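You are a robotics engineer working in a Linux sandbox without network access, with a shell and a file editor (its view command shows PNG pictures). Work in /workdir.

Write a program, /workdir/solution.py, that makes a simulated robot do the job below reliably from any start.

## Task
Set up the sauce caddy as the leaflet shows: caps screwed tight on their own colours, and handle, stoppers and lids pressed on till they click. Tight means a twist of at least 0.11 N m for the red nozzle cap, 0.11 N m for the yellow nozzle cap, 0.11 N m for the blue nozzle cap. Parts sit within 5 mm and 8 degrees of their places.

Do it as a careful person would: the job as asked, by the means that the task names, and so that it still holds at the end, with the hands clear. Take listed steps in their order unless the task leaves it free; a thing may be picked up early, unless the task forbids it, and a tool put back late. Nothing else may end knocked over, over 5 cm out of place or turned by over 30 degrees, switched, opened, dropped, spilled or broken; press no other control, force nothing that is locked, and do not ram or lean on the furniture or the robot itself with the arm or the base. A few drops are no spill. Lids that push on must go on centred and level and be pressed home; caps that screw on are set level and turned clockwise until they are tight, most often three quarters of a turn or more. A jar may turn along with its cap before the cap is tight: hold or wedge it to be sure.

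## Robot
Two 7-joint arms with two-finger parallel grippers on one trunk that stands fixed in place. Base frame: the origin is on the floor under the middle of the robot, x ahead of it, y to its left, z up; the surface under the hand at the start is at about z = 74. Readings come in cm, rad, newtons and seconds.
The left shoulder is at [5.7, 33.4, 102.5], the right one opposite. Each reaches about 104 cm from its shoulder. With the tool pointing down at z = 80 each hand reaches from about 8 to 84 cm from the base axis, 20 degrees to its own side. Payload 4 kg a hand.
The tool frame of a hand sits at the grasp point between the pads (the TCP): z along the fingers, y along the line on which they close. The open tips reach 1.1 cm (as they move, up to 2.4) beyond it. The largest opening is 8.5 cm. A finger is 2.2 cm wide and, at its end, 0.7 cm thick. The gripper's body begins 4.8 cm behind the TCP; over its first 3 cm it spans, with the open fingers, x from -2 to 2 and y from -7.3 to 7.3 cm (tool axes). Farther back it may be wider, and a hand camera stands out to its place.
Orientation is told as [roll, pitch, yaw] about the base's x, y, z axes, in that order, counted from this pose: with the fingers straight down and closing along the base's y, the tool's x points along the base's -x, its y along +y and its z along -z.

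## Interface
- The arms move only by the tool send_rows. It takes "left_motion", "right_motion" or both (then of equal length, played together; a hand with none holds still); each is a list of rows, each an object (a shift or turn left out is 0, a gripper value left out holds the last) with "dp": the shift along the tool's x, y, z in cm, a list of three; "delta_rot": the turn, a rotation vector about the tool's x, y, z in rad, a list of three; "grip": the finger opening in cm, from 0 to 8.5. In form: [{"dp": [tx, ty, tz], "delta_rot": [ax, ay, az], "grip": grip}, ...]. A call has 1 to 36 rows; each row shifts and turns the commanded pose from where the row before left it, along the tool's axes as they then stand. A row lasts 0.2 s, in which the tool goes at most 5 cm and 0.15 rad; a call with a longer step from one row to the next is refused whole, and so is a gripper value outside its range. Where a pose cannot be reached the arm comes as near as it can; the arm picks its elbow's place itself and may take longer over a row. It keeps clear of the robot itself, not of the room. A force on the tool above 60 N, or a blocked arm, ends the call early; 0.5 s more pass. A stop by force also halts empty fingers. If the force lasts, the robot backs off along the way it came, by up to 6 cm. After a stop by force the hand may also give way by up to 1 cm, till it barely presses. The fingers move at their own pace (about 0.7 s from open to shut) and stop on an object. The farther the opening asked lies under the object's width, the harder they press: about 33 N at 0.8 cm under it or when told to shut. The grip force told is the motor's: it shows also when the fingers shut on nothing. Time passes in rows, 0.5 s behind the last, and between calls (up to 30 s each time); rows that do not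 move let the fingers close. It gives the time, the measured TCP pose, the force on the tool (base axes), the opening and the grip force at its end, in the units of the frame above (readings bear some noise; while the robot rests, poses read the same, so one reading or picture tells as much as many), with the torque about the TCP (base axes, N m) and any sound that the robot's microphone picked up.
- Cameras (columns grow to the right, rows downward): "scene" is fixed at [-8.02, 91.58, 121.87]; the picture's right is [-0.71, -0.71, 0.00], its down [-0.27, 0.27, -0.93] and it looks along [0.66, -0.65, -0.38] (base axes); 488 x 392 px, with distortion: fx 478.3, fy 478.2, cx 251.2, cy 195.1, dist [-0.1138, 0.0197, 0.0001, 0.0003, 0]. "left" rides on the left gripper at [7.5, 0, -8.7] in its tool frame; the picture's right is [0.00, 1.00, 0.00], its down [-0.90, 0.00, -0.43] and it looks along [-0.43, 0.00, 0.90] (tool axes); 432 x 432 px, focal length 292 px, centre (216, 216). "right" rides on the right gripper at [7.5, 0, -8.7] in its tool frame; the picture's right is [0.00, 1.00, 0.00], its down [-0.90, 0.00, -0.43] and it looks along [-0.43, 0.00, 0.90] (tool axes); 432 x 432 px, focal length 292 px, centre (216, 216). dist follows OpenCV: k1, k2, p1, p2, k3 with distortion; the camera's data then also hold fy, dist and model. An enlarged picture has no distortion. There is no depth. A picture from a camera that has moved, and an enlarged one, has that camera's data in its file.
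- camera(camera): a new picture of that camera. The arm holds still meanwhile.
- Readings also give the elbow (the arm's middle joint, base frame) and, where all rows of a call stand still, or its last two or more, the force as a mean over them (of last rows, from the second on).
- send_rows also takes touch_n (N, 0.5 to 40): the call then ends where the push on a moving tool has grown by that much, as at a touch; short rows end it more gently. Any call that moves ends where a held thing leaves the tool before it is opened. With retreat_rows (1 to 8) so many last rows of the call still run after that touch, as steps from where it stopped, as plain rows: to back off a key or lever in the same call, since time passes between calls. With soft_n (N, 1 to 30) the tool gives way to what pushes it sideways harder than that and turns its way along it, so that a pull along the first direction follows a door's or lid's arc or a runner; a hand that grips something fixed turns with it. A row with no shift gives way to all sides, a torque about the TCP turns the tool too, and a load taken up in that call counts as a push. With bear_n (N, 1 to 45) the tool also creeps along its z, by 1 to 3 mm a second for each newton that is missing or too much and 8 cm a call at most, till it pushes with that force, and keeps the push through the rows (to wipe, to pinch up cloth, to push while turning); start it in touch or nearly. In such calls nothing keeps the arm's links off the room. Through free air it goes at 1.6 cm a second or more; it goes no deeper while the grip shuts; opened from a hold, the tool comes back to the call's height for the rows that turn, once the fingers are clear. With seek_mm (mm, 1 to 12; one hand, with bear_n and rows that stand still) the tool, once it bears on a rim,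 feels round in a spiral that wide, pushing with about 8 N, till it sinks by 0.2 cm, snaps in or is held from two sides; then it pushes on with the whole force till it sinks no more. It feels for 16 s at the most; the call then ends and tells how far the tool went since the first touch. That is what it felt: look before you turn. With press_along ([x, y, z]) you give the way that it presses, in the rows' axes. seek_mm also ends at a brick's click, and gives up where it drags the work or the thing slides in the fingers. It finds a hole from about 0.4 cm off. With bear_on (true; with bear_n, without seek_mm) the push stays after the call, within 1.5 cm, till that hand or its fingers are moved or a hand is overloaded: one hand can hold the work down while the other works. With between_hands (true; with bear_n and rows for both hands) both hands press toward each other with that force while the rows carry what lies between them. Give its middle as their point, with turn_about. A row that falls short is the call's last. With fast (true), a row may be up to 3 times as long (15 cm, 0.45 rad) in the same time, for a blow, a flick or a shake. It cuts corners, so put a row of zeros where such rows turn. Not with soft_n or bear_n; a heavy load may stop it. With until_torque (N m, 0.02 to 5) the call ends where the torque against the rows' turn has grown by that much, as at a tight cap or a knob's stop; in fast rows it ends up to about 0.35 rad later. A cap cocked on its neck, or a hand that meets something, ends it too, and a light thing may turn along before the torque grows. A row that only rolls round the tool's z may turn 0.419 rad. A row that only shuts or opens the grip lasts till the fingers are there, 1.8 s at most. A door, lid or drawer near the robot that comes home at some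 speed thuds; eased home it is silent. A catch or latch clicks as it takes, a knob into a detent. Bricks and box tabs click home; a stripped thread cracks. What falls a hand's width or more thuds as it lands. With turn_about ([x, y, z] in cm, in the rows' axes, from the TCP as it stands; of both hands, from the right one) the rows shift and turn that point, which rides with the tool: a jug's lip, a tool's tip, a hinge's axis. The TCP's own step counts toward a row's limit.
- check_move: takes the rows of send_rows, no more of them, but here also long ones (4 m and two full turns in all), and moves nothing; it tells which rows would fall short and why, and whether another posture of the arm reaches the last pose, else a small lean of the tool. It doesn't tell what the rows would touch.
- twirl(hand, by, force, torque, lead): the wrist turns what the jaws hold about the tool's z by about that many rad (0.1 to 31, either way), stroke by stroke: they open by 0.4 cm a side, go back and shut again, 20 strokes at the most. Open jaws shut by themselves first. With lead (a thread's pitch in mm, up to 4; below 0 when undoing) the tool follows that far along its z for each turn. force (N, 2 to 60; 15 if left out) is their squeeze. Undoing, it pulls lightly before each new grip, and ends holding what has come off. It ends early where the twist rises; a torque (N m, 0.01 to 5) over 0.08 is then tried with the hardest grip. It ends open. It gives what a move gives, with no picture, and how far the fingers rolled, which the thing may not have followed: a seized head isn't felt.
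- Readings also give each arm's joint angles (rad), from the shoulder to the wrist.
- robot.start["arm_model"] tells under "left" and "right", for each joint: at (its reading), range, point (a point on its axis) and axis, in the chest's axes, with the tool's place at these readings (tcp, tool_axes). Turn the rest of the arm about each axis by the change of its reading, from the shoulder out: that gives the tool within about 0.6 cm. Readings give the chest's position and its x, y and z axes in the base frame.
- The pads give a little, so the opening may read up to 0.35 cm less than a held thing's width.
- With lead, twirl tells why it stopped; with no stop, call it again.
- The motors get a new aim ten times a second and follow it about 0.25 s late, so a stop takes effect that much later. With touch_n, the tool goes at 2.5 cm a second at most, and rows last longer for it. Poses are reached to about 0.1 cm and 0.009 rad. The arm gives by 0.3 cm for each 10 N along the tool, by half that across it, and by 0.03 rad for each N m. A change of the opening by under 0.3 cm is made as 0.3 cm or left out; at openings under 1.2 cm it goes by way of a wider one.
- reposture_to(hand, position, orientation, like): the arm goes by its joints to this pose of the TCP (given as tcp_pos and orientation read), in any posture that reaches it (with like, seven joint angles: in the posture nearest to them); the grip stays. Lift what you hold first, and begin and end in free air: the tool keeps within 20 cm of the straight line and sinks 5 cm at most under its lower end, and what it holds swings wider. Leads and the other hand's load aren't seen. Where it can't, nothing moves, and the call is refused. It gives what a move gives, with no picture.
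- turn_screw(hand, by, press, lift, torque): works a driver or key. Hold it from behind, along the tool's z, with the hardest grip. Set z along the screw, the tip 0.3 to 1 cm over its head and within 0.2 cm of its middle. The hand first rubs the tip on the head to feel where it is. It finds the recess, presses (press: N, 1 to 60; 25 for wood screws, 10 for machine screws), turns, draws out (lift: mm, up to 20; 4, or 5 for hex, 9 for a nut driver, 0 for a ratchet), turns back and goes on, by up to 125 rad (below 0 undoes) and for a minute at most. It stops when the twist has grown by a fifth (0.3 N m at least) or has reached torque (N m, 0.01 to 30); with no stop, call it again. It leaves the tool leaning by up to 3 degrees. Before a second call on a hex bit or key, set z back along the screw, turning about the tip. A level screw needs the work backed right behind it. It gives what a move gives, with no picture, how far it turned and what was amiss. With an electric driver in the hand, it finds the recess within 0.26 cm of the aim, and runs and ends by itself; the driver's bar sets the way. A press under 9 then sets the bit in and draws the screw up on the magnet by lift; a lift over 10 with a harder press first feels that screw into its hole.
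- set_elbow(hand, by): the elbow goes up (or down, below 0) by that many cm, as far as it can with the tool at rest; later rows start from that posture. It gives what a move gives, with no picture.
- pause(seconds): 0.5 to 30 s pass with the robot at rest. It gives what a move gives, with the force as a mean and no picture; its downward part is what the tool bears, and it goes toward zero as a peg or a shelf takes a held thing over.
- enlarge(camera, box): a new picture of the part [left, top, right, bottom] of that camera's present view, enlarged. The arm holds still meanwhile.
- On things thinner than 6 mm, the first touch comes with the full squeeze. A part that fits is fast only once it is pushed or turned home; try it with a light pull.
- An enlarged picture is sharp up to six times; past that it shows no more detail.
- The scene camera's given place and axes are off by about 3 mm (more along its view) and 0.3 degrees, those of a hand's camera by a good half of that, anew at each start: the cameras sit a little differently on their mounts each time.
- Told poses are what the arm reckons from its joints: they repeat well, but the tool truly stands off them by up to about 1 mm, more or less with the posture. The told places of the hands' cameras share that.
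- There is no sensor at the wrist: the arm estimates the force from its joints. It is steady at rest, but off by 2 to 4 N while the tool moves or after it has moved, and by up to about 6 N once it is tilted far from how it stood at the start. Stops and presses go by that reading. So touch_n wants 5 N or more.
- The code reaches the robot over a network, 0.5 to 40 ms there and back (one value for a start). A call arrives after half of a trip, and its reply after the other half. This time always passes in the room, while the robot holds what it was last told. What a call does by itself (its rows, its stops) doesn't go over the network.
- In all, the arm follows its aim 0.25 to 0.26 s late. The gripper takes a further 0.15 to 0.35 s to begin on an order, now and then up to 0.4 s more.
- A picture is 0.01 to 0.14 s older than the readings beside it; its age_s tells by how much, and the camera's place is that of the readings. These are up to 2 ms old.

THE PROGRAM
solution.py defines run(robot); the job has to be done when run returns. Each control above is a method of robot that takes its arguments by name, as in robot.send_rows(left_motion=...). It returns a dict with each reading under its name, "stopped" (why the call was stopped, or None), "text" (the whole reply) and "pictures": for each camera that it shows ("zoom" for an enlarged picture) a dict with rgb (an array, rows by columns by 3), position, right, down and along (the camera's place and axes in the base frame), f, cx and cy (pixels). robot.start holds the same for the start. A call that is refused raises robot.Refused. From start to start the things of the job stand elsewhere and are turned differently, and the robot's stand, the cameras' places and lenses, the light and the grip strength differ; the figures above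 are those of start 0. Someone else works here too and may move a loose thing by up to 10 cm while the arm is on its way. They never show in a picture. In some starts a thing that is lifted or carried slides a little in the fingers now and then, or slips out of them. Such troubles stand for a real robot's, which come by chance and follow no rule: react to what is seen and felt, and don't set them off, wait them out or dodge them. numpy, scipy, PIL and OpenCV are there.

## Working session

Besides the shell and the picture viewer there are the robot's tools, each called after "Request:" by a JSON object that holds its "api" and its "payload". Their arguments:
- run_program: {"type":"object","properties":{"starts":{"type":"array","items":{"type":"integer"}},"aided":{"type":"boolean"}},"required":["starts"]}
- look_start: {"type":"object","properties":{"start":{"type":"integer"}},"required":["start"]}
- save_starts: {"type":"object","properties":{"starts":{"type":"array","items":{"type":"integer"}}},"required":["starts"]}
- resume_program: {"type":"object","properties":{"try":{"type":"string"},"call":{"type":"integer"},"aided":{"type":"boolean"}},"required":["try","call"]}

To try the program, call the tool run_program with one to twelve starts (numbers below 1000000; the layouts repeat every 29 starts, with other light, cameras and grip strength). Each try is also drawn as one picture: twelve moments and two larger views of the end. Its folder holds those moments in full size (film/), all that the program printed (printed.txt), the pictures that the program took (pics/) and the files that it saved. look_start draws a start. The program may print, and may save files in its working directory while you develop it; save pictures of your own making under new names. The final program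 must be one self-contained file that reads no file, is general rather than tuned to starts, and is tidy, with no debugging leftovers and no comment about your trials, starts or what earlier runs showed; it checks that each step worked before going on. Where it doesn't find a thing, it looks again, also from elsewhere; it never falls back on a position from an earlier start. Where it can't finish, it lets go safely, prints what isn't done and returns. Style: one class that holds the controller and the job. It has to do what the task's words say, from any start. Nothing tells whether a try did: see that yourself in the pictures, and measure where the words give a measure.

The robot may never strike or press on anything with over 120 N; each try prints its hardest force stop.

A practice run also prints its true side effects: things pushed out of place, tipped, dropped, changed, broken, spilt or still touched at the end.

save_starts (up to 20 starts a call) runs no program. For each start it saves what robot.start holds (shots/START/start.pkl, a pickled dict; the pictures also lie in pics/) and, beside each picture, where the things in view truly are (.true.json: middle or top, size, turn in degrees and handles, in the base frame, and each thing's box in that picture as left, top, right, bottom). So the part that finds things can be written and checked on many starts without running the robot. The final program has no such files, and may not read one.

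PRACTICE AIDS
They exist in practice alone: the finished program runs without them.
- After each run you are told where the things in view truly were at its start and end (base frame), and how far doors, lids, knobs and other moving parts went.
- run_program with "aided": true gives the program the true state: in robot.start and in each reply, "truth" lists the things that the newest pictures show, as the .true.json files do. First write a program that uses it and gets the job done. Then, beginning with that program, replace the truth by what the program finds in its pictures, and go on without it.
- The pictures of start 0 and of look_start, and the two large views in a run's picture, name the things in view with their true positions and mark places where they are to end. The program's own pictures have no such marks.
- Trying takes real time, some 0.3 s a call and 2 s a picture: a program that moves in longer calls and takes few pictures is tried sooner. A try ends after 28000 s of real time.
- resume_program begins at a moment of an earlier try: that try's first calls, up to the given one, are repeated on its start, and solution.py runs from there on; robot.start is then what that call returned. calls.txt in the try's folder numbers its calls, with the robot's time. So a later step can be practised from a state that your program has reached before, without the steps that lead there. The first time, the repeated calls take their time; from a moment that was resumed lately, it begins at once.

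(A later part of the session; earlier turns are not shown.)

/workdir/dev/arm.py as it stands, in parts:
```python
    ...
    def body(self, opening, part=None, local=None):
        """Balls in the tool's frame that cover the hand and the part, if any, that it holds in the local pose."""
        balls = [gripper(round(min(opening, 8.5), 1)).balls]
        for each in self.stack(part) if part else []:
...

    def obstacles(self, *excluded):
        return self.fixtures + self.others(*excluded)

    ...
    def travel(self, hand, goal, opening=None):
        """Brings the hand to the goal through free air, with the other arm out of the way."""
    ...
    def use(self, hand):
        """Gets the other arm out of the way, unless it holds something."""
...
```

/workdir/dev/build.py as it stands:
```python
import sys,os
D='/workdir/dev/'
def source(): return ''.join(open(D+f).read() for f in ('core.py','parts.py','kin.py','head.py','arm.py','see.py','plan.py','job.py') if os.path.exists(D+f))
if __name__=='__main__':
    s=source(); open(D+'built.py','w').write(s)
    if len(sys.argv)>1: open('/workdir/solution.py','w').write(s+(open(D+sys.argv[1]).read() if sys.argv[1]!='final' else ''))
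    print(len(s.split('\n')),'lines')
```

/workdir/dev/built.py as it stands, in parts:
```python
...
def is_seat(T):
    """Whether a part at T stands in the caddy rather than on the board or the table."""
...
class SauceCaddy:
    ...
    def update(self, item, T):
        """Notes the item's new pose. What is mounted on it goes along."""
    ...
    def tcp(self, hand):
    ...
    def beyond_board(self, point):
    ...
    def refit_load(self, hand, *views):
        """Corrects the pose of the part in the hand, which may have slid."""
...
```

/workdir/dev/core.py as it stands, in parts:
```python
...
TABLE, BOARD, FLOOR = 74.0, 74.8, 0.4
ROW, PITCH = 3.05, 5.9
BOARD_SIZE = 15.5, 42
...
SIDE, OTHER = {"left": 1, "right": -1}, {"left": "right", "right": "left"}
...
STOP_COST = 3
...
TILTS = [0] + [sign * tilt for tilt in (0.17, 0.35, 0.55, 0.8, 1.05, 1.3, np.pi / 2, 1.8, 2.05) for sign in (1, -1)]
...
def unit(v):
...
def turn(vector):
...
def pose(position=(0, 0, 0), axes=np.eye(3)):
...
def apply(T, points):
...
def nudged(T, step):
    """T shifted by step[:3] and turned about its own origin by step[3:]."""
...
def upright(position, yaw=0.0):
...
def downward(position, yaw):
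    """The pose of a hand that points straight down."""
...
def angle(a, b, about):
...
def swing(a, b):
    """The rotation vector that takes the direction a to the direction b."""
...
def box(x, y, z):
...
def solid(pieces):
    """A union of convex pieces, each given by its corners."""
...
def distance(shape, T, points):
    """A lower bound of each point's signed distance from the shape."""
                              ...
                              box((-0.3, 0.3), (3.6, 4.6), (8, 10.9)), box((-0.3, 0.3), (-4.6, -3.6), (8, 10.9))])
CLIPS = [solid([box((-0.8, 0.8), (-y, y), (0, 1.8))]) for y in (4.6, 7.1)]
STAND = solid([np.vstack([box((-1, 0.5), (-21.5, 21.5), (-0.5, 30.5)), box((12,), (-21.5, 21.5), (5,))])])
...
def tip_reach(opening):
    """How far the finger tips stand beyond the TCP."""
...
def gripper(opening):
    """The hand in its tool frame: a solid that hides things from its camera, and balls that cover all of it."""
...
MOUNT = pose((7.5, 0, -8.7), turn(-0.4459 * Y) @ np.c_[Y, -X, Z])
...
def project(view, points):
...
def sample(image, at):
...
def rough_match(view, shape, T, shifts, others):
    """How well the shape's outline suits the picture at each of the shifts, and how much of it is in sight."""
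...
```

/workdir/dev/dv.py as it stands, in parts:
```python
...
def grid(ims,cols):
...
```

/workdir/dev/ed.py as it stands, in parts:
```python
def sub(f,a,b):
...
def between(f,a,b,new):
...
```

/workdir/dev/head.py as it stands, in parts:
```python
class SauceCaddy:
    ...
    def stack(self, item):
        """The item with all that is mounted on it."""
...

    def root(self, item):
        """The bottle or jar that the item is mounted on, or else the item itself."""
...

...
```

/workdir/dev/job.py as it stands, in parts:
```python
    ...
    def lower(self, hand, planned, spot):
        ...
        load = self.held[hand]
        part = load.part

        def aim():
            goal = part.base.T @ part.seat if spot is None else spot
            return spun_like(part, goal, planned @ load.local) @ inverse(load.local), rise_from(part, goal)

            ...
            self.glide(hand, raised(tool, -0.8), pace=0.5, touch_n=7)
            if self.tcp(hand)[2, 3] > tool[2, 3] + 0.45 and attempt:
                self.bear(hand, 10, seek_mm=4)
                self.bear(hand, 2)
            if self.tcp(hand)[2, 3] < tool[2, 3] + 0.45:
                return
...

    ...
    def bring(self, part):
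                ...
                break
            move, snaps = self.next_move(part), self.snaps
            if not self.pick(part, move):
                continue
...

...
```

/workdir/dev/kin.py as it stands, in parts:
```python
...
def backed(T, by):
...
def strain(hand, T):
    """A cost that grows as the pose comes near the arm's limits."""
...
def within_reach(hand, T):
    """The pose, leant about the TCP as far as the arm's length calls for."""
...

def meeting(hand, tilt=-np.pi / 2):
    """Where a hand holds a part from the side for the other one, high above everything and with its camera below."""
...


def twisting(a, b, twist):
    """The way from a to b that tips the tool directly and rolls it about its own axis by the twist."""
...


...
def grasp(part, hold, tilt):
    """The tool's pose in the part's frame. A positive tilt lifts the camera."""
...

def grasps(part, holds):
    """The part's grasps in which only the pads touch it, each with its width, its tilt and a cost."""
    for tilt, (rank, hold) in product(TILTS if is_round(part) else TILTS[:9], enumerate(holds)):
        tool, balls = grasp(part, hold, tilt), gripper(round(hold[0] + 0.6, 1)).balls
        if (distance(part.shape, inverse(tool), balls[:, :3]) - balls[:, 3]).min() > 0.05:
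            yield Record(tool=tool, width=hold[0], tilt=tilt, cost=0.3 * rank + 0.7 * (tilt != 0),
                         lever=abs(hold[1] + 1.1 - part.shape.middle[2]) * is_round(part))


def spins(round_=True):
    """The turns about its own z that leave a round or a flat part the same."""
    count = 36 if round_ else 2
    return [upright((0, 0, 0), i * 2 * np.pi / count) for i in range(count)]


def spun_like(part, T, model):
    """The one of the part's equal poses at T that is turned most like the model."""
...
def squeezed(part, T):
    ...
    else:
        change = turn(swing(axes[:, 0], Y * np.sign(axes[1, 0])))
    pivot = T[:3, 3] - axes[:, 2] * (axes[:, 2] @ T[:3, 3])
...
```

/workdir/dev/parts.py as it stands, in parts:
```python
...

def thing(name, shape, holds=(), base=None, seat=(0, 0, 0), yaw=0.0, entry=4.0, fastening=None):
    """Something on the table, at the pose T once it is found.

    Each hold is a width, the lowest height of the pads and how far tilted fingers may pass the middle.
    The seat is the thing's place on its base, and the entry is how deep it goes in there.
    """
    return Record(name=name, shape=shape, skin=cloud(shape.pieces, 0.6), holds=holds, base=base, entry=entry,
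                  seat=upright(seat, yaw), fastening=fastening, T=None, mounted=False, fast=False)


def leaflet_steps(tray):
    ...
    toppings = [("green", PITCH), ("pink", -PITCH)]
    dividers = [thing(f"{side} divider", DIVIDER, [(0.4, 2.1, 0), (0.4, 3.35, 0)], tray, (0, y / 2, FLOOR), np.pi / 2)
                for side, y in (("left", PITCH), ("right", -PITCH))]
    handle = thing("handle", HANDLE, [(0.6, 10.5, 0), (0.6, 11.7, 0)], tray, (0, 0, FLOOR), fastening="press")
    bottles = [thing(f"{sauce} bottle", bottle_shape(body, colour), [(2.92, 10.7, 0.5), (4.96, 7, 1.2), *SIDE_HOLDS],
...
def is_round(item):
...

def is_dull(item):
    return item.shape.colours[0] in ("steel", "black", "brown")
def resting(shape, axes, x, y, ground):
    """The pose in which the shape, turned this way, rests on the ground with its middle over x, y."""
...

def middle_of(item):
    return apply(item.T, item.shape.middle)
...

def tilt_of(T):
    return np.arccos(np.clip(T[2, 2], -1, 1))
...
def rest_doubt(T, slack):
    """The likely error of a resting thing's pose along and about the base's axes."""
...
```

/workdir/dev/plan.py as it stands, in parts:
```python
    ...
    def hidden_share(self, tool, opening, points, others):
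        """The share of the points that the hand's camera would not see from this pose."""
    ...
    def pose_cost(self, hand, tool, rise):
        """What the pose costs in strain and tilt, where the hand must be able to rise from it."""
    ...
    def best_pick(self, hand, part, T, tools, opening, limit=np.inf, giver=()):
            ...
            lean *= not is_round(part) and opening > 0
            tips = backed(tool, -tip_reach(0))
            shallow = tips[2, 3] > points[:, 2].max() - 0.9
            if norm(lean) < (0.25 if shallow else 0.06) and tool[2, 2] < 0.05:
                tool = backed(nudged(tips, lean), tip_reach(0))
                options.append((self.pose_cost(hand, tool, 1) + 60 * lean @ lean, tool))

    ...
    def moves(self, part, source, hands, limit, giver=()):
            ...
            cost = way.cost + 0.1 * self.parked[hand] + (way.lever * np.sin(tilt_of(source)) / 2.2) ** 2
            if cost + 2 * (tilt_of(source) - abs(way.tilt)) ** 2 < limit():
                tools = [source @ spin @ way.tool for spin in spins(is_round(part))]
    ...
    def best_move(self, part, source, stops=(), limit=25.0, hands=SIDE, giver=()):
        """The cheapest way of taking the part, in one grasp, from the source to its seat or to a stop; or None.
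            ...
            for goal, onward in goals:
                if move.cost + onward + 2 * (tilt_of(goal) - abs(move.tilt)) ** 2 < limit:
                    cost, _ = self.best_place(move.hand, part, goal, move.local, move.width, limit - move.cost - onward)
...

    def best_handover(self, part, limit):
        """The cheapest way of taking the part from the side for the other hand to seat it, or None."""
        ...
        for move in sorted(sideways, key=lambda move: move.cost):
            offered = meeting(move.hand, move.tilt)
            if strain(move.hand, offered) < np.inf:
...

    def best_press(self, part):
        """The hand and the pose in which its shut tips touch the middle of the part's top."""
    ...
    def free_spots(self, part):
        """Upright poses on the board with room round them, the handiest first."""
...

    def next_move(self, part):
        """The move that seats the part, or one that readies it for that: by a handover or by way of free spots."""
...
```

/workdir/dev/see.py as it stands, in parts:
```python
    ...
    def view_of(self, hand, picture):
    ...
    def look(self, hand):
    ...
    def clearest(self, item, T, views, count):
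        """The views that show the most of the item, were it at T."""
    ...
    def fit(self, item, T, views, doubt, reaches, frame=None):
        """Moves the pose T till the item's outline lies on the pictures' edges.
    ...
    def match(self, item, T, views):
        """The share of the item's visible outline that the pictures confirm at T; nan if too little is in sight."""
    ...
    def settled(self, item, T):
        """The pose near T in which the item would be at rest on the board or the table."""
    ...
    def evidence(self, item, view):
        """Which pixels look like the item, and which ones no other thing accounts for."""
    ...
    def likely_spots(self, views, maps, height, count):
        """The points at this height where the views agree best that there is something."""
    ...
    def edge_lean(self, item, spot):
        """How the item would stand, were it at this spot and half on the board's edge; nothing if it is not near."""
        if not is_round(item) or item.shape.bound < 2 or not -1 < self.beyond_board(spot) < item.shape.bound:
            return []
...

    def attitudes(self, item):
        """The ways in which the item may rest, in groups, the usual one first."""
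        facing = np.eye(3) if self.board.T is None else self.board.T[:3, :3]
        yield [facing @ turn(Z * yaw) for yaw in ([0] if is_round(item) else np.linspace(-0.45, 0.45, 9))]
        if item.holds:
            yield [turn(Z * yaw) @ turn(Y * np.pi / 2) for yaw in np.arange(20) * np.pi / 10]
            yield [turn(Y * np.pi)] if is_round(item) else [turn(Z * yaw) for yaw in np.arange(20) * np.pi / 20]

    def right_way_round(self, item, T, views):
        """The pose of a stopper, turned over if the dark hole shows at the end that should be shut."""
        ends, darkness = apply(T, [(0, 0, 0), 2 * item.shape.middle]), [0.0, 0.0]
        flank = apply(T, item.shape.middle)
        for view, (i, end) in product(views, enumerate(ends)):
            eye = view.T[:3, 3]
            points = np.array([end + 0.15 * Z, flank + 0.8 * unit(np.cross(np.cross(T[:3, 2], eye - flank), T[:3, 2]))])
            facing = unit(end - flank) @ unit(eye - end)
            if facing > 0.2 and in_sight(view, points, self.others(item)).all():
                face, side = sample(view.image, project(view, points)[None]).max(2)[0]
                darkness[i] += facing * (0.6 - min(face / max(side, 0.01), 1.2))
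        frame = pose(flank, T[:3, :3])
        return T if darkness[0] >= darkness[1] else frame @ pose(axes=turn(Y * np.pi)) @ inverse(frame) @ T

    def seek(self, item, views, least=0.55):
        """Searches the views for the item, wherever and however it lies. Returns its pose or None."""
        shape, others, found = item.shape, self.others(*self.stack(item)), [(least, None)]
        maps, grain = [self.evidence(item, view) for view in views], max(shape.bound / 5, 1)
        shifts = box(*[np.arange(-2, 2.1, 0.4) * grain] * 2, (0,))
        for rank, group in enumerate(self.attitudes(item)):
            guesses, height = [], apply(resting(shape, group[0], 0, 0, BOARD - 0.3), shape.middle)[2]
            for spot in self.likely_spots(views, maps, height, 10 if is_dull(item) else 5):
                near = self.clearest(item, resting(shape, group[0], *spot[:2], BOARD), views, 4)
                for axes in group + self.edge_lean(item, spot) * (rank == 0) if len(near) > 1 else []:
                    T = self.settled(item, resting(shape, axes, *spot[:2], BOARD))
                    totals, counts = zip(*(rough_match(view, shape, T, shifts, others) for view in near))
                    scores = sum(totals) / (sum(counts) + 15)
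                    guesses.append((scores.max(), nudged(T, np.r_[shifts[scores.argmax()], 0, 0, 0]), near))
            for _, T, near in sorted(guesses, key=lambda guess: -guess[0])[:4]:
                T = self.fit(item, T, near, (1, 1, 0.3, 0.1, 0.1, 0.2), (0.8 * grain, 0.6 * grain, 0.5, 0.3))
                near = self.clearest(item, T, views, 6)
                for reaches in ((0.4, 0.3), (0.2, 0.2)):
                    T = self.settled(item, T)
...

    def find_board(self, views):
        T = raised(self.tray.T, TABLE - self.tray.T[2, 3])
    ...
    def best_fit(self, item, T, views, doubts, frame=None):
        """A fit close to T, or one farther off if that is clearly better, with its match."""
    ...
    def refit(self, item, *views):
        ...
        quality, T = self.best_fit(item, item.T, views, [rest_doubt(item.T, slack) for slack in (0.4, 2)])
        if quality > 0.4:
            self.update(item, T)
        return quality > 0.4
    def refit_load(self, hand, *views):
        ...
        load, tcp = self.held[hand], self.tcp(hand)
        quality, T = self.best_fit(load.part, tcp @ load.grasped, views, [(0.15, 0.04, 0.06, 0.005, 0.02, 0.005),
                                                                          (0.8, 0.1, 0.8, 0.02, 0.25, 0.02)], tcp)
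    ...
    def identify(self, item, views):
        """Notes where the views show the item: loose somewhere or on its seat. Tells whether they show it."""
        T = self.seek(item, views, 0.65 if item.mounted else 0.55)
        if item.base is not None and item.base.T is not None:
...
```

View /tmp/p.png

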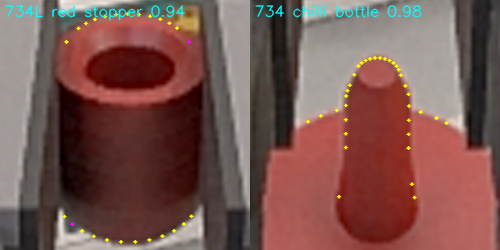

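```bash
cd /workdir/dev; cat ed.py; mkdir -p v018; cp core.py parts.py kin.py head.py arm.py see.py plan.py job.py v018/; cat > /tmp/e.py <<'E'
import sys; sys.path.insert(0,'/workdir/dev')
from ed import *
# ---- kin
between('kin.py','def meeting(','def twisting(','''def meeting(hand, up=-X):
    """Where a hand holds a part out for the other one: from the side, high above everything and about upright.

    The part's top points along up in the tool's frame.
    """
    tilt, roll = np.arccos(np.clip(-up[2], -0.32, 0.54)), angle(up * (1, 1, 0) - 0.001 * X, -X, Z)
    spot = 46, -6 * SIDE[hand], 103 + 9 * max(tilt - np.pi / 2, 0) - 2 * abs(up[1])
    return downward(spot, (1.75 - np.pi) * SIDE[hand]) @ pose(axes=turn(-Y * tilt) @ turn(Z * roll))


''')
between('kin.py','def grasps(','def spins(','''def grasps(part, holds):
    """The part's grasps in which only the pads touch it, each with its width, its tilt and a cost."""
    for tilt, (rank, hold), flip in product(TILTS if is_round(part) else TILTS[:9], enumerate(holds), (0, 1)):
        tool, balls = grasp(part, hold, tilt), gripper(round(hold[0] + 0.6, 1)).balls
        tool = turned_over(part) @ tool if flip else tool
        if abs(tilt) * flip < 1 and (distance(part.shape, inverse(tool), balls[:, :3]) - balls[:, 3]).min() > 0.05:
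            yield Record(tool=tool, width=hold[0], tilt=np.pi - tilt_of(tool), cost=0.3 * rank + 0.7 * (tilt != 0),
                         lever=abs(hold[1] + 1.1 - part.shape.middle[2]) * is_round(part))
    if not is_round(part):
        face, end, _ = part.shape.corners.max(0)
        for y, way in product((end - 1.25, 1.25 - end), (1, -1)):
            tips = pose((face, y, WALL_HEIGHT / 2), np.c_[way * Y, way * Z, X])
            yield Record(tool=backed(tips, tip_reach(WALL_HEIGHT)), width=WALL_HEIGHT, tilt=np.pi / 2, cost=1, lever=0)


''')
sub('kin.py','''        change = turn(swing(axes[:, 0], Y * np.sign(axes[1, 0])))''','''        across = axes[:, np.abs(axes[1]).argmax()]
        change = turn(swing(across, Y * np.sign(across[1])))''')
sub('core.py','ROW, PITCH = 3.05, 5.9','ROW, PITCH, WALL_HEIGHT = 3.05, 5.9, 4.0')
sub('parts.py','''def middle_of(item):''','''def turned_over(item):
    """The motion, in the item's frame, that swaps its top and its bottom."""
    return pose(2 * item.shape.middle, turn(X * np.pi))


def middle_of(item):''')
sub('parts.py','''def is_dull(item):''','''def is_tiny(item):
    return item.shape.bound < 2


def is_dull(item):''')
# ---- plan
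sub('plan.py','(tilt_of(source) - abs(way.tilt))','(tilt_of(source) - way.tilt)')
sub('plan.py','(tilt_of(goal) - abs(move.tilt))','(tilt_of(goal) - move.tilt)')
between('plan.py','    def best_handover(','    def best_press(','''    def best_handover(self, part, source, limit):
        """The cheapest way of taking the part at the source for the other hand to seat it, or None."""
        for move in sorted(self.moves(part, source, SIDE, lambda: limit - STOP_COST), key=lambda move: move.cost):
            offered = meeting(move.hand, move.local[:3, 2])
            cost = move.cost + STOP_COST + strain(move.hand, offered)
            if move.tilt > 1 and cost < limit:
                giver = [(gripper(round(move.width, 1)).whole, offered)]
                onward = self.best_move(part, offered @ move.local, (), limit - cost, [OTHER[move.hand]], giver)
                if onward:
                    return Record(**{**vars(move), "goal": None, "cost": cost + onward.cost})
        return None

    def best_way(self, part, source, stops, limit):
        """The cheapest move or, for a part that has fallen over, handover; or None."""
        best = self.best_move(part, source, stops, limit)
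        if tilt_of(source) > 0.5 and not is_tiny(part):
            best = self.best_handover(part, source, best.cost if best else limit) or best
        return best

''')
between('plan.py','    def next_move(',None,'''    def lying_spots(self, part):
        """Poses in which the part would lie on the board with room round it."""
        poses = [resting(part.shape, turn(Z * side * np.pi / 2) @ turn(Y * np.pi / 2), *spot[:2, 3], BOARD)
                 for spot in self.free_spots(part) for side in (1, -1)]
        others, points = self.obstacles(*self.stack(part)), self.body(None, part, np.eye(4))[:, :3]
        return [T for T in poses if all(distance(*other, apply(T, points)).min() > 1 for other in others)]

    def next_move(self, part):
        """The move that seats the part, or one that readies it for that: by a handover or by way of free spots."""
        best, stops = self.best_way(part, part.T, (), 9 + 2 * tilt_of(part.T)), []
        for layer in (self.free_spots(part)[:4], self.lying_spots(part)[:6] if tilt_of(part.T) > 0.5 else []):
            limit = best.cost if best else 25
            if limit > 2 + STOP_COST + tilt_of(part.T):
                moves = [self.best_way(part, spot, stops, min(limit - STOP_COST, 12)) for spot in layer]
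                stops += [(spot, move.cost + STOP_COST) for spot, move in zip(layer, moves) if move]
                best = self.best_move(part, part.T, stops, limit) or best
        if best is None:
            raise RuntimeError(f"no grasp takes the {part.name} to its place")
        return best
''')
sub('plan.py','''        others, points = self.obstacles(*self.stack(part)), self.body(None, part, np.eye(4))[:, :3]
''','''        others, points = self.obstacles(*self.stack(part)), self.skin_of(part)
''')
between('arm.py','        balls = [gripper(round(min(opening, 8.5), 1)).balls]','    def obstacles(','''        balls = gripper(round(min(opening, 8.5), 1)).balls
        return np.vstack([balls, np.pad(apply(local, self.skin_of(part)), ((0, 0), (0, 1)))]) if part else balls

''')
sub('head.py','''    def root(self, item):''','''    def skin_of(self, item):
        """Points in the item's frame all over it and what is mounted on it."""
        return np.vstack([apply(inverse(item.T) @ each.T, each.skin) for each in self.stack(item)])

    def root(self, item):''')
sub('job.py','meeting(move.hand, move.tilt)','meeting(move.hand, move.local[:3, 2])')
sub('job.py','''                break
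            move, snaps =''','''                break
            if is_tiny(part):
                self.check_ends(part)
            move, snaps =''')
# ---- see
sub('see.py','not is_round(item) or item.shape.bound < 2 or','not is_round(item) or is_tiny(item) or')
between('see.py','    def attitudes(','    def find_board(','''    def attitudes(self, item):
        """The ways in which the item may rest, in groups, the usual one first."""
        facing = np.eye(3) if self.board.T is None else self.board.T[:3, :3]
        yield [facing @ turn(Z * yaw) for yaw in ([0] if is_round(item) else np.linspace(-0.45, 0.45, 9))]
        for tilt in (np.pi / 2, np.pi * is_round(item), 0.8, 2.15) if item.holds else ():
            yield [turn(Z * yaw) @ turn(Y * tilt) for yaw in np.arange(1 if tilt == np.pi else 20) * np.pi / 10]

    def guesses(self, item, views, maps, group):
        """The few likeliest poses of the item in a group of attitudes, each with the views that show it best."""
        shape, others, found = item.shape, self.others(*self.stack(item)), []
        shifts = box(*[np.arange(-2, 2.1, 0.4) * max(shape.bound / 5, 1)] * 2, (0,))
        height = apply(resting(shape, group[0], 0, 0, BOARD - 0.3), shape.middle)[2]
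        for spot in self.likely_spots(views, maps, height, 10 if is_dull(item) else 5):
            near = self.clearest(item, resting(shape, group[0], *spot[:2], BOARD), views, 4)
            for axes in group + (self.edge_lean(item, spot) if group[0][2, 2] > 0.9 else []) if len(near) > 1 else []:
                T = self.settled(item, resting(shape, axes, *spot[:2], BOARD))
                totals, counts = zip(*(rough_match(view, shape, T, shifts, others) for view in near))
                scores = sum(totals) / (sum(counts) + 15)
                found.append((scores.max(), nudged(T, np.r_[shifts[scores.argmax()], 0, 0, 0]), near))
        return [guess[1:] for guess in sorted(found, key=lambda guess: -guess[0])[:4]]

    def is_borne(self, item, T):
        """Whether the item at T would touch something without sinking into anything."""
        gaps = self.gaps(np.pad(item.skin, ((0, 0), (0, 1))), T, self.others(*self.stack(item)))
        return -0.5 < gaps.min() < (0.5 if is_round(item) else 2)

    def seek(self, item, views, least=0.55, upset=False):
        """Searches the views for the item, wherever and however it lies. Returns its pose or None.

        An item that may have been upset need not lie flat: it may be propped on something.
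        """
        maps, found = [self.evidence(item, view) for view in views], [(least, None)]
        wide = np.array([1, 0.8, 0.6]) * max(item.shape.bound / 5, 1)
        for rank, group in enumerate(self.attitudes(item)):
            for T, near in self.guesses(item, views, maps, group):
                T = self.fit(item, T, near, (1, 1, 0.3, 0.1, 0.1, 0.2), (*wide[1:], 0.5, 0.3))
                near = self.clearest(item, T, views, 6)
                if upset:
                    propped = self.fit(item, T, near, (2, 2, 2, 0.5, 0.5, 0.5), (*wide.repeat(3), 0.4, 0.3, 0.2, 0.2))
                    found.append((self.match(item, propped, near) - 0.04 * min(rank, 1) - 0.1, propped))
                for reaches in ((0.4, 0.3), (0.2, 0.2)):
                    T = self.settled(item, T)
                    T = self.fit(item, T, near, rest_doubt(T, 1), reaches)
                T = self.settled(item, T)
                found.append((self.match(item, T, near) - 0.04 * rank, T))
            found = [pair for pair in found if pair[1] is None or pair[0] > least and self.is_borne(item, pair[1])]
            quality, T = max(found, key=lambda pair: pair[0])
            if quality > 0.6 + 0.45 / item.shape.bound or rank > 1 and not upset:
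                break
        item.quality = quality
        return T

    def check_ends(self, part):
        """Takes a close look at an end of the part, and turns its pose over if that is not the end it should be."""
        middle, options = middle_of(part), []
        for hand, spin in product(SIDE, spins()[::2]):
            tool = within_reach(hand, pose(middle) @ spin @ downward((-12, 0, 19), 0))
            facing = part.T[:3, 2] @ unit((tool @ MOUNT)[:3, 3] - middle)
            hidden = self.hidden_share(tool, 8.5, apply(part.T, part.skin), self.others(part))
            options.append((self.pose_cost(hand, tool, 0) + 0.5 * self.parked[hand] + 9 * (hidden - abs(facing)), hand, tool))
        _, hand, tool = min(options, key=lambda option: option[0])
        self.use(hand)
        self.travel(hand, tool, 8.5)
        view = self.look(hand)
        if not self.refit(part, view):
            raise RuntimeError(f"the {part.name} has left its place")
        corner = np.clip(project(view, middle_of(part)) - 36, 0, np.array(view.size) - 72).astype(int)
        view = self.view_of(hand, self.robot.enlarge(camera=hand, box=np.r_[corner, corner + 72].tolist())["pictures"]["zoom"])
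        if shows_hole(view, part) == (part.T[:3, 2] @ (view.T[:3, 3] - middle) > 0):
            part.T = part.T @ turned_over(part)

''')
sub('see.py','T = self.seek(item, views, 0.65 if item.mounted else 0.55)','T = self.seek(item, views, 0.65 if item.mounted else 0.55, bool(item.holds))')
E
python3 /tmp/e.py; python3 build.py; python3 lint.py | tail -5
```

```text
def sub(f,a,b):
    s=open('/workdir/dev/'+f).read(); assert a in s,(f,a); open('/workdir/dev/'+f,'w').write(s.replace(a,b))
def between(f,a,b,new):
    s=open('/workdir/dev/'+f).read(); i=s.index(a); j=s.index(b,i) if b else len(s); open('/workdir/dev/'+f,'w').write(s[:i]+new+s[j:])
1741 lines
undefined shows_hole in check_ends
unused globals []
unused methods set()
long lines 17 129
```

```bash
cd /workdir/dev; cat > /tmp/e.py <<'E'
import sys; sys.path.insert(0,'/workdir/dev')
from ed import *
sub('parts.py','''def tilt_of(T):''','''def shows_hole(view, stopper):
    """Whether the stopper's end that faces the camera has a dark middle within a bright rim."""
    axis, ray = stopper.T[:3, 2], view.T[:3, 3] - middle_of(stopper)
    frame = np.array([axis * np.sign(axis @ ray), unit(np.cross(axis, ray)), Z])
    points = middle_of(stopper) + box((0.88, 1, 1.12), (-0.65, -0.25, 0, 0.25, 0.65), (0,)) @ frame
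    values = sample(cv2.GaussianBlur(view.image, None, 2), project(view, points.reshape(3, 5, 3))).max(2)
    return (values[:, 1:4].mean(1) < 0.8 * values[:, ::4].min(1)).any()


def tilt_of(T):''')
sub('core.py','''CLIPS = [solid([box((-0.8, 0.8), (-y, y), (0, 1.8))]) for y in (4.6, 7.1)]''','''CLIPS = [solid([box((-0.9, 0.9), (s * y - 0.6, s * y + 0.6), (0, 1.8)) for s in (1, -1)]) for y in (4.0, 6.5)]''')
E
python3 /tmp/e.py; python3 build.py; cat > /tmp/q.py <<'E'
import sys; sys.path.insert(0,'/workdir/dev')
from t_round import *
ims=[]
def wire(v,shape,T,s):
    im=cv2.resize(v.rgb,None,fx=s,fy=s,interpolation=cv2.INTER_CUBIC)
    for p in shape.pieces:
        for u in project(v,apply(T,p)): cv2.circle(im,tuple(((u+.5)*s-.5).astype(int)),2,(255,0,0),-1)
    u=(project(v,T[:3,3])*s).astype(int).clip(200,im.shape[0]-200); return im[u[1]-200:u[1]+200,u[0]-200:u[0]+200]
c,p,views,r=load('018_start7/round0071.pkl'); st=pickle.load(open('/workdir/runs/018_start7/state_left_divider.pkl','rb'))['things']
ims+=[wire(v,CLIPS[0],st['left divider']['T'],4) for v in views[1:]]+[wire(views[1],CLIPS[1],st['handle']['T'],3)]
dv.grid(ims,3).save('/tmp/p.png')
E
python3 /tmp/q.py
```

```text
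1750 lines
```

View /tmp/p.png

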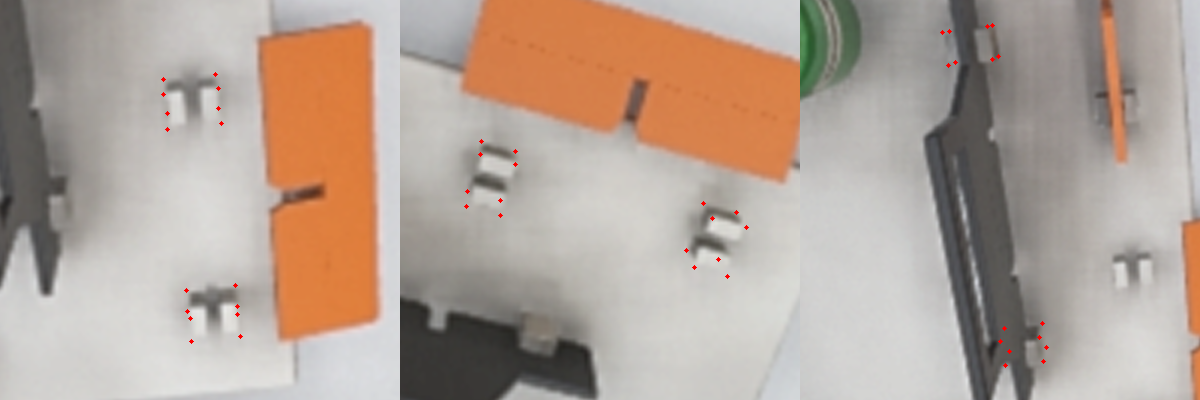

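```bash
cd /workdir/dev; sed -i 's/(s \* y - 0.6, s \* y + 0.6), (0, 1.8))/(s * y - 0.6, s * y + 0.6), (0, 1.6))/' core.py; python3 build.py; cat > /tmp/q.py <<'E'
import sys; sys.path.insert(0,'/workdir/dev')
from t_round import *
for f in sorted(glob.glob('/workdir/runs/01[68]_*/round*.pkl')):
    c,p,views,r=load(f[14:])
    if p is c.tray: continue
    t=time.time(); T=c.seek(p,views,0.55,True)
    ts=[(t['centre'],t['tilt']) for t in r['truth'] if t['name']==NAMES.get(p.name) or 'divider' in p.name and 'divider' in t['name']]
    print(f[14:],p.name,'%.2f'%p.quality,T is not None and (apply(T,p.shape.middle).round(1),round(np.degrees(tilt_of(T)))),ts,'%.0fs'%(time.time()-t))
E
cat > t_drop.py <<'E'
"""planner on parts dropped near their places: t_drop.py SEED COUNT KINDS"""
from t_dry import *
def case(seed,kinds):
    rng=np.random.default_rng(seed)
    while 1:
        n=int(rng.integers(20)); c=scene(n,n,seed); k=rng.choice([p.name for p in c.parts if any(w in p.name for w in kinds)])
        for p in c.parts:
            if p.name==k: break
            p.T=p.base.T@p.seat; p.mounted=True
        tilt=np.pi if 'lid' in k else rng.choice([np.pi/2,np.pi/2,np.pi]) if 'stopper' in k else rng.choice([np.pi/2,2.15]) if 'cap' in k else np.pi/2
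        xy=middle_of(p)[:2]+rng.normal(0,3.5,2); axes=turn(Z*rng.uniform(0,7))@turn(Y*tilt)
        if not is_round(p): axes=turn(Z*(rng.normal(0,.3)+np.pi*rng.integers(2)))@p.T[:3,:3]@turn(Y*tilt)
        for g in(TABLE,BOARD):
            p.T=resting(p.shape,axes,*xy,g); b=[c.beyond_board(q) for q in apply(p.T,p.shape.corners)]
            if (min(b)>0 if g==TABLE else c.beyond_board(middle_of(p))<0) and min(distance(s,T,apply(p.T,p.skin)).min() for s,T in c.obstacles(p))>0:
                return c,p,'L%d b%.1f room%.1f tilt%.1f'%(n,min(b),min(distance(s,T,apply(p.T,p.skin)).min() for s,T in c.obstacles(p)),tilt)
if __name__=='__main__':
  for seed in range(int(sys.argv[1]),int(sys.argv[1])+int(sys.argv[2])):
    c,p,tag=case(seed,sys.argv[3].split(',')); src=P(p.T); out=[]; t=time.time()
    for j in range(4):
        try: mv=c.next_move(p)
        except RuntimeError: out.append('FAIL picks=%d'%len(list(c.moves(p,p.T,SIDE,lambda:25)))); break
        kind='HAND' if mv.goal is None else 'seat' if is_seat(mv.goal) else 'stage t%.0f'%np.degrees(tilt_of(mv.goal))
        out.append(f'{kind} {mv.hand[0]} {mv.tilt:.1f} c{mv.cost:.1f}')
        if kind[:5]!='stage': break
        p.T=mv.goal
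    print(seed,tag,p.name,src,*out,'%.0fs'%(time.time()-t),flush=True)
E
export OMP_NUM_THREADS=1; (timeout 550 python3 t_drop.py 0 12 divider,handle > /tmp/a.txt 2>&1 & python3 /tmp/q.py; timeout 450 python3 t_drop.py 0 10 lid,cap > /tmp/b.txt 2>&1; wait); cat /tmp/a.txt /tmp/b.txt
```

```text
1750 lines
016_start0/round0488.pkl soy bottle 0.65 (array([63.9,  5.1, 80.8]), 0) [([63.8, 5.1, 81.1], 0)] 11s
016_start0/round0497.pkl blue cap 0.55 False [([63.8, 5.1, 88.2], 0)] 4s
016_start10/round0359.pkl red cap 0.84 (array([62.3, 27.5, 76.9]), 0) [([62.4, 27.5, 76.9], 0)] 0s
016_start14/round0079.pkl left divider 0.97 (array([54.6, -1.5, 76.8]), 0) [([54.7, -1.6, 76.8], 0), ([80.8, -33.3, 76.8], 0)] 1s
016_start14/round0125.pkl right divider 0.93 (array([ 80.7, -33.1,  76.8]), 0) [([66.4, 2.3, 77.2], 0), ([80.8, -33.3, 76.8], 0)] 1s
016_start14/round0134.pkl right divider 0.93 (array([ 80.7, -33.1,  76.8]), 0) [([66.4, 2.3, 77.2], 0), ([80.8, -33.3, 76.8], 0)] 1s
016_start14/round0143.pkl right divider 0.96 (array([ 80.7, -33.1,  76.8]), 0) [([66.4, 2.3, 77.2], 0), ([80.8, -33.3, 76.8], 0)] 1s
016_start14/round0197.pkl right divider 0.92 (array([ 80.7, -33.1,  76.8]), 0) [([66.4, 2.3, 77.2], 0), ([80.8, -33.3, 76.8], 0)] 1s
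016_start6/round0332.pkl chilli bottle 0.90 (array([70.2, 23.1, 76.5]), 90) [([70.2, 23.2, 76.3], 92)] 2s
016_start6/round0375.pkl chilli bottle 0.90 (array([70.4, 23.1, 76.5]), 90) [([70.4, 23.2, 76.3], 92)] 2s
016_start6/round0466.pkl chilli bottle 0.92 (array([70.6, 22.6, 76.5]), 90) [([70.6, 22.7, 76.3], 92)] 2s
016_start6/round0552.pkl chilli bottle 0.89 (array([70.8, 21.9, 76.5]), 90) [([70.8, 22.0, 76.3], 92)] 2s
016_start7/round0181.pkl right divider 0.93 (array([ 56.7, -18.9,  76.8]), 0) [([56.8, -18.9, 76.8], 0), ([44.8, 2.3, 77.2], 0)] 1s
018_start14/round0067.pkl left divider 0.94 (array([ 84. , -31.7,  76.8]), 0) [([81.8, -16.8, 76.8], 0), ([84.1, -31.8, 76.8], 0)] 1s
018_start14/round0230.pkl soy bottle 0.77 (array([70.6, 14.8, 80.8]), 0) [([70.6, 14.7, 80.7], 0)] 1s
018_start14/round0666.pkl red stopper 0.93 (array([ 65.2, -11.9,  75.6]), 90) [([65.3, -12.0, 75.6], 90)] 2s
018_start14/round0675.pkl red stopper 0.95 (array([ 65.2, -11.9,  75.6]), 90) [([65.3, -12.0, 75.6], 90)] 3s
018_start3/round0795.pkl pink lid 0.90 (array([65.7, -2.7, 75.6]), 0) [] 0s
018_start7/round0071.pkl left divider 0.85 (array([ 62.1, -33.7,  74.6]), 73) [([56.8, -19.0, 76.8], 0), ([62.1, -33.6, 74.7], 76)] 2s
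018_start7/round0080.pkl left divider 0.85 (array([ 62.1, -33.6,  74.7]), 73) [([56.8, -19.0, 76.8], 0), ([62.1, -33.6, 74.7], 76)] 2s
018_start7/round0133.pkl left divider 0.85 (array([ 62.1, -33.6,  74.6]), 73) [([56.8, -19.0, 76.8], 0), ([62.1, -33.6, 74.7], 76)] 2s
018_start7/round0186.pkl left divider 0.85 (array([ 62.1, -33.6,  74.7]), 73) [([56.8, -19.0, 76.8], 0), ([62.1, -33.6, 74.7], 76)] 1s
018_start9/round0267.pkl peanut bottle 0.62 (array([63. , -8.5, 81.3]), 1) [([63.0, -8.7, 81.1], 0)] 6s
018_start9/round0276.pkl yellow cap 0.55 False [([63.0, -8.7, 88.3], 0)] 3s
0 L14 b2.9 room4.4 tilt1.6 left divider [96 -29 74|t90 y166] FAIL picks=0 2s
1 L10 b-9.0 room0.1 tilt1.6 right divider [61 -29 75|t90 y1] HAND r 1.6 c5.0 0s
2 L1 b-9.4 room0.1 tilt1.6 right divider [64 -0 75|t90 y29] HAND r 1.6 c4.7 0s
3 L5 b-3.7 room0.0 tilt1.6 right divider [69 -20 75|t90 y17] HAND r 1.6 c4.9 0s
4 L7 b-10.5 room0.1 tilt1.6 right divider [55 -16 75|t90 y-148] FAIL picks=0 3s
5 L13 b-13.8 room0.3 tilt1.6 handle [45 -39 75|t90 y21] HAND r 1.6 c4.7 0s
6 L18 b0.4 room2.5 tilt1.6 left divider [60 -48 74|t90 y32] HAND r 1.6 c4.7 0s
7 L17 b-14.6 room0.4 tilt1.6 handle [46 -28 75|t90 y1] HAND r 1.6 c4.8 0s
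8 L9 b-6.3 room0.2 tilt1.6 left divider [72 -49 75|t90 y-169] HAND r 1.6 c4.7 0s
9 L14 b-6.5 room0.3 tilt1.6 left divider [83 -39 75|t90 y-171] HAND r 1.6 c6.4 0s
10 L3 b-15.4 room0.7 tilt1.6 right divider [62 -6 75|t90 y-8] HAND r 1.6 c5.7 0s
11 L2 b0.0 room2.2 tilt1.6 left divider [80 -34 74|t90 y8] FAIL picks=0 2s
0 L17 b-2.5 room9.7 tilt3.1 green lid [32 -24 76|t0 y7] HAND l 3.1 c8.2 30s
1 L9 b-5.5 room6.0 tilt2.1 blue cap [45 0 77|t57 y125] HAND l 2.0 c4.8 2s
2 L16 b-7.2 room5.0 tilt1.6 red cap [42 30 77|t90 y-119] seat l 1.0 c4.4 2s
3 L16 b-7.8 room4.6 tilt1.6 yellow cap [40 5 77|t90 y38] HAND l 1.6 c4.9 2s
4 L14 b-15.4 room3.8 tilt3.1 pink lid [71 -27 76|t0 y32] HAND r 3.1 c8.4 20s
5 L19 b-15.5 room5.5 tilt1.6 yellow cap [49 9 77|t90 y20] HAND l 1.6 c4.9 2s
6 L8 b4.0 room7.0 tilt2.1 blue cap [34 44 77|t57 y-90] HAND l 2.0 c5.0 2s
7 L18 b-11.6 room5.4 tilt3.1 green lid [36 -32 76|t0 y90] HAND r 2.8 c9.1 41s
8 L14 b1.1 room12.7 tilt1.6 red cap [44 8 76|t90 y-11] seat l 1.0 c4.5 2s
9 L8 b-7.6 room18.8 tilt3.1 pink lid [44 29 76|t0 y-48] HAND l 3.1 c9.0 34s
```

```bash
cd /workdir/dev; cat > /tmp/e.py <<'E'
import sys; sys.path.insert(0,'/workdir/dev')
from ed import *
between('kin.py','    if not is_round(part):\n        face, end','def spins(','''    for (y, z, width), way in product(part.edge_holds, (1, -1)):
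        tips = pose((part.shape.corners[:, 0].max(), y, z), np.c_[way * Y, way * Z, X])
        yield Record(tool=backed(tips, tip_reach(width)), width=width, tilt=np.pi / 2, cost=1, lever=0)


''')
sub('core.py','ROW, PITCH, WALL_HEIGHT = 3.05, 5.9, 4.0','ROW, PITCH = 3.05, 5.9')
sub('parts.py','entry=4.0, fastening=None):','entry=4.0, fastening=None, edge_holds=()):')
sub('parts.py','''may pass the middle.
''','''may pass the middle.
    An edge hold, for a plate that lies flat, is the y and z of a place on it and its width there.
''')
sub('parts.py','fastening=fastening, T=None','fastening=fastening, edge_holds=edge_holds, T=None')
sub('parts.py','(0, y / 2, FLOOR), np.pi / 2)\n                for side','(0, y / 2, FLOOR), np.pi / 2,\n                      edge_holds=[(2.22 * i, 2, 4) for i in range(-2, 3)]) for side')
sub('parts.py','(0, 0, FLOOR), fastening="press")','(0, 0, FLOOR), fastening="press",\n                   edge_holds=[(7.45, 2, 4), (-7.45, 2, 4), (0, 11.65, 1.5)])')
E
python3 /tmp/e.py; python3 build.py; export OMP_NUM_THREADS=1; python3 t_drop.py 4 1 divider,handle;  python3 pic.py 1 0 018_start14:82L 018_start9:99L,102L
```

```text
1750 lines
4 L7 b-10.5 room0.1 tilt1.6 right divider [55 -16 75|t90 y-148] FAIL picks=0 5s
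82L left divider True 0.88 [-0.07 -0.22 -0.01 -8.79] [-0.04 -0.2  -0.   -8.84]
99L handle True 0.68 [-0.03  0.11  0.55  0.2 ] [-0.1   0.4  -0.36  3.17]
102L handle True 0.78 [-0.11  0.34 -0.35 -2.84] [-0.08  0.31 -0.28 -2.92]
```

View /tmp/p.png

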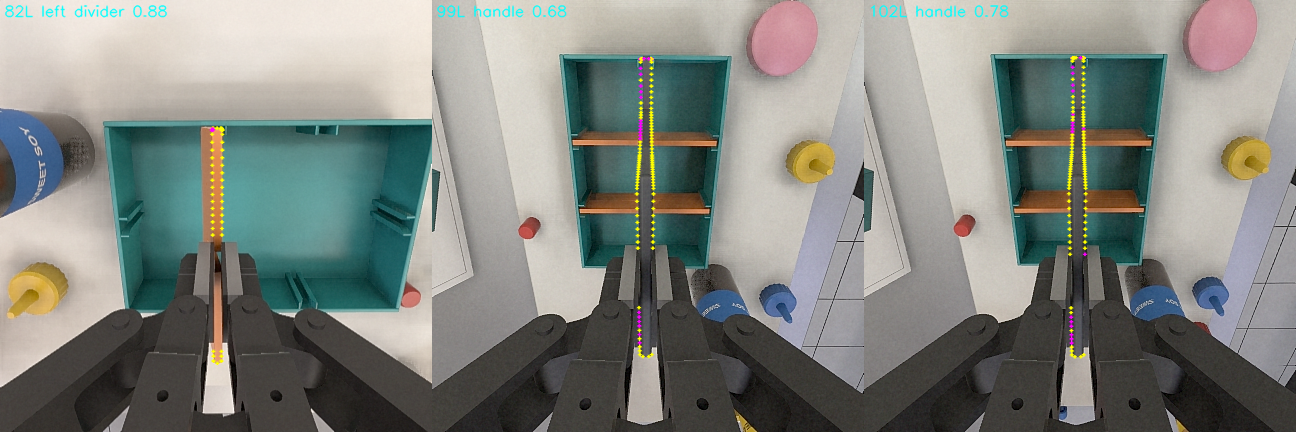

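```bash
cd /workdir/dev; cat > /tmp/q.py <<'E'
import sys; sys.path.insert(0,'/workdir/dev')
from t_fits import *
import glob
for d in sorted(glob.glob('/workdir/runs/'+sys.argv[1])):
    last=None
    for r in records(d):
        if r['kind']!='refit_load': continue
        c,v,p=setup(r); l=c.held[r['arg']]
        if last is not None and np.allclose(last,l.grasped): continue
        last=l.grasped; c.update(p,c.tcp(r['arg'])@l.grasped); e0=error(r,p); c.refit_load(r['arg'],v); e=error(r,p)
        if max(norm(e0[:3]),norm(e[:3]))>.3 or abs(e0[3])>2.5 or abs(e[3])>2.5: print(d[-7:],r['call'],p.name,'tool tilt %.0f'%np.degrees(np.pi-tilt_of(c.tcp(r['arg']))),e0.round(2),e.round(2),'m%.2f'%c.match(p,p.T,[v]))
E
OMP_NUM_THREADS=1 python3 /tmp/q.py '018*'; cp /tmp/q.py t_held.py
```

```text
start14 79 left divider tool tilt 8 [ 0.03 -0.23  0.   -8.78] [-0.07 -0.24 -0.02 -8.9 ] m0.92
start14 734 red stopper tool tilt 90 [-4.0000e-02 -0.0000e+00  3.0000e-02 -1.7973e+02] [-5.0000e-02 -0.0000e+00  8.0000e-02 -1.7972e+02] m0.94
_start3 221 chilli bottle tool tilt 32 [-0.04  0.13  0.3   0.3 ] [-0.01 -0.17 -0.03  2.42] m0.92
_start6 166 chilli bottle tool tilt 103 [-0.07  0.19 -0.58 -1.84] [ 0.   -0.14  0.16 -1.81] m0.76
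_start6 183 chilli bottle tool tilt 0 [ 0.11 -0.01 -0.65 -0.88] [ 0.23 -0.05 -0.62 -0.78] m0.83
_start8 100 handle tool tilt 1 [0.03 0.1  0.3  0.16] [-0.05 -0.06 -0.3   1.79] m0.76
_start8 183 soy bottle tool tilt 0 [-0.03  0.02  0.46 -0.79] [-0.   -0.21  0.45 -0.24] m0.70
_start8 305 red cap tool tilt 0 [-0.15 -0.09 -0.27  0.13] [-0.03  0.08 -0.24  0.11] m0.94
_start9 99 handle tool tilt 0 [-0.03  0.11  0.55  0.2 ] [-0.1   0.4  -0.36  3.17] m0.68
```

```bash
cd /workdir/dev; cat > /tmp/e.py <<'E'
import sys; sys.path.insert(0,'/workdir/dev')
from ed import *
between('see.py','        quality, T = self.best_fit(load.part, tcp @ load.grasped','        if quality > 0.4:\n            load.local','''        swivel, skew = 0.4 / load.part.shape.bound, 0.1 if load.width < 1 and is_shallow(load.part, load.grasped) else 0.005
        doubts = (0.15, 0.04, 0.1, skew, 0.02, 0.005), (0.5, 0.1, 0.8, skew + 0.015, swivel, 0.02)
        quality, T = self.best_fit(load.part, tcp @ load.grasped, views, doubts, backed(tcp, -2))
''')
sub('kin.py','''def spins(''','''def is_shallow(part, local):
    """Whether the tips take only the very top of a part that has this pose in the tool's frame."""
    return apply(inverse(local), Z * tip_reach(0))[2] > part.shape.corners[:, 2].max() - 0.9


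def spins(''')
sub('plan.py','''            tips = backed(tool, -tip_reach(0))
            shallow = tips[2, 3] > points[:, 2].max() - 0.9
            if norm(lean) < (0.25 if shallow else 0.06) and tool[2, 2] < 0.05:
                tool = backed(nudged(tips, lean), tip_reach(0))
''','''            if norm(lean) < (0.25 if is_shallow(part, inverse(tool) @ T) else 0.06) and tool[2, 2] < 0.05:
                tool = backed(nudged(backed(tool, -tip_reach(0)), lean), tip_reach(0))
''')
sub('job.py','''        part = load.part

        def aim''','''        part = load.part
        slack = 1.3 if spot is not None or part.base is self.tray else 0.45

        def aim''')
sub('job.py','> tool[2, 3] + 0.45 and','> tool[2, 3] + slack and')
sub('job.py','< tool[2, 3] + 0.45:','< tool[2, 3] + slack:')
E
python3 /tmp/e.py; python3 build.py; export OMP_NUM_THREADS=1; python3 t_held.py '018*'; python3 t_fits.py ../runs/018* | grep held | tail -9; cat > /tmp/q.py <<'E'
import sys; sys.path.insert(0,'/workdir/dev')
from t_drop import *
c,p,tag=case(4,['divider','handle'])
print((inverse(c.fixtures[2][1])@p.T).round(2)[:3],(inverse(c.fixtures[3][1])@p.T).round(2)[:3,3])
for w in grasps(p,()):
    print(c.gaps(c.body(5.7),p.T@w.tool,c.obstacles(p)).round(1))
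E
python3 /tmp/q.py
```

```text
1755 lines
start14 79 left divider tool tilt 8 [ 0.03 -0.23  0.   -8.78] [-0.07 -0.21 -0.01 -8.  ] m0.97
start14 734 red stopper tool tilt 90 [-4.0000e-02 -0.0000e+00  3.0000e-02 -1.7973e+02] [-5.0000e-02  0.0000e+00  8.0000e-02 -1.7974e+02] m0.94
_start3 221 chilli bottle tool tilt 32 [-0.04  0.13  0.3   0.3 ] [0.01 0.14 0.12 0.45] m0.78
_start6 166 chilli bottle tool tilt 103 [-0.07  0.19 -0.58 -1.84] [ 0.   -0.11  0.15 -1.75] m0.77
_start6 183 chilli bottle tool tilt 0 [ 0.11 -0.01 -0.65 -0.88] [ 0.21 -0.04 -0.56 -0.81] m0.85
_start8 100 handle tool tilt 1 [0.03 0.1  0.3  0.16] [-0.03  0.02 -0.22  0.55] m0.78
_start8 183 soy bottle tool tilt 0 [-0.03  0.02  0.46 -0.79] [ 0.   -0.2   0.42 -0.26] m0.71
_start8 305 red cap tool tilt 0 [-0.15 -0.09 -0.27  0.13] [-0.05  0.06 -0.21  0.2 ] m0.96
_start9 99 handle tool tilt 0 [-0.03  0.11  0.55  0.2 ] [-0.07  0.25 -0.21  0.22] m0.75
bottle held      n 35 xy rms 0.11 max 0.24 z 0.01+-0.20 tilt max 2 match min 0.58 mean 0.82 nan 0
bottle+ held     n 75 xy rms 0.08 max 0.24 z 0.05+-0.06 tilt max 1 match min 0.65 mean 0.84 nan 0
cap held         n 30 xy rms 0.08 max 0.16 z -0.05+-0.06 tilt max 1 match min 0.84 mean 0.93 nan 0
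divider held     n 22 xy rms 0.09 max 0.22 z 0.03+-0.07 tilt max 8 match min 0.87 mean 0.98 nan 0
handle held      n 11 xy rms 0.12 max 0.26 z -0.12+-0.07 tilt max 1 match min 0.73 mean 0.77 nan 0
jar held         n 16 xy rms 0.08 max 0.13 z -0.03+-0.06 tilt max 1 match min 0.67 mean 0.89 nan 0
lid held         n 16 xy rms 0.08 max 0.11 z 0.02+-0.04 tilt max 1 match min 0.82 mean 0.90 nan 0
shaker held      n  8 xy rms 0.07 max 0.11 z 0.03+-0.02 tilt max 1 match min 0.81 mean 0.90 nan 0
stopper held     n 32 xy rms 0.08 max 0.18 z 0.02+-0.05 tilt max 180 match min 0.69 mean 0.89 nan 0
[[-0.    0.48 -0.88 -1.29]
 [-0.   -0.88 -0.48 17.64]
 [-1.    0.    0.    0.2 ]] [-1.33  2.71  0.2 ]
[ 1.1  0.3 11.   1.5  2.3 11.9  1.2  1.2  0. ]
[1.1 0.3 1.5 2.3 1.2 1.2 0. ]
[ 1.1  0.3  6.7 -0.2  1.4  9.4  2.9 -0.   0. ]
[ 1.1  0.3  6.7 -0.2  1.4  9.1  2.9 -0.   0.1]
[ 1.1  0.3  5.8 -0.6 -0.5  6.6 -0.3  0.6]
[ 1.1  0.3  5.8 -0.6 -0.4  6.6 -0.3  0.6]
[ 1.1  0.3  4.7  0.9 -0.5  5.7 -0.3  2.3]
[ 1.1  0.3  4.7  0.9 -0.5  5.7 -0.3  2.3]
[ 1.1  0.3  3.8  1.6  1.   4.7 -0.4  4.5]
[ 1.1  0.3  3.8  1.6  1.   4.7 -0.4  4.5]/workdir/dev/t_fits.py:49: RuntimeWarning: Mean of empty slice
  a=np.array(a); print('%-16s n%3d xy rms %.2f max %.2f z %.2f+-%.2f tilt max %.0f match min %.2f mean %.2f nan %d'%(' '.join(k),len(a),np.sqrt(np.nanmean(a[:,0]**2+a[:,1]**2)),np.nanmax(np.hypot(a[:,0],a[:,1])),np.nanmean(a[:,2]),np.nanstd(a[:,2]),np.nanmax(abs(a[:,3])),np.nanmin(a[:,4]),np.nanmean(a[:,4]),np.isnan(a[:,4]).sum()))
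/workdir/dev/t_fits.py:49: RuntimeWarning: All-NaN slice encountered
  a=np.array(a); print('%-16s n%3d xy rms %.2f max %.2f z %.2f+-%.2f tilt max %.0f match min %.2f mean %.2f nan %d'%(' '.join(k),len(a),np.sqrt(np.nanmean(a[:,0]**2+a[:,1]**2)),np.nanmax(np.hypot(a[:,0],a[:,1])),np.nanmean(a[:,2]),np.nanstd(a[:,2]),np.nanmax(abs(a[:,3])),np.nanmin(a[:,4]),np.nanmean(a[:,4]),np.isnan(a[:,4]).sum()))
numpy/lib/_nanfunctions_impl.py:2015: RuntimeWarning: Degrees of freedom <= 0 for slice.
  var = nanvar(a, axis=axis, dtype=dtype, out=out, ddof=ddof,
```

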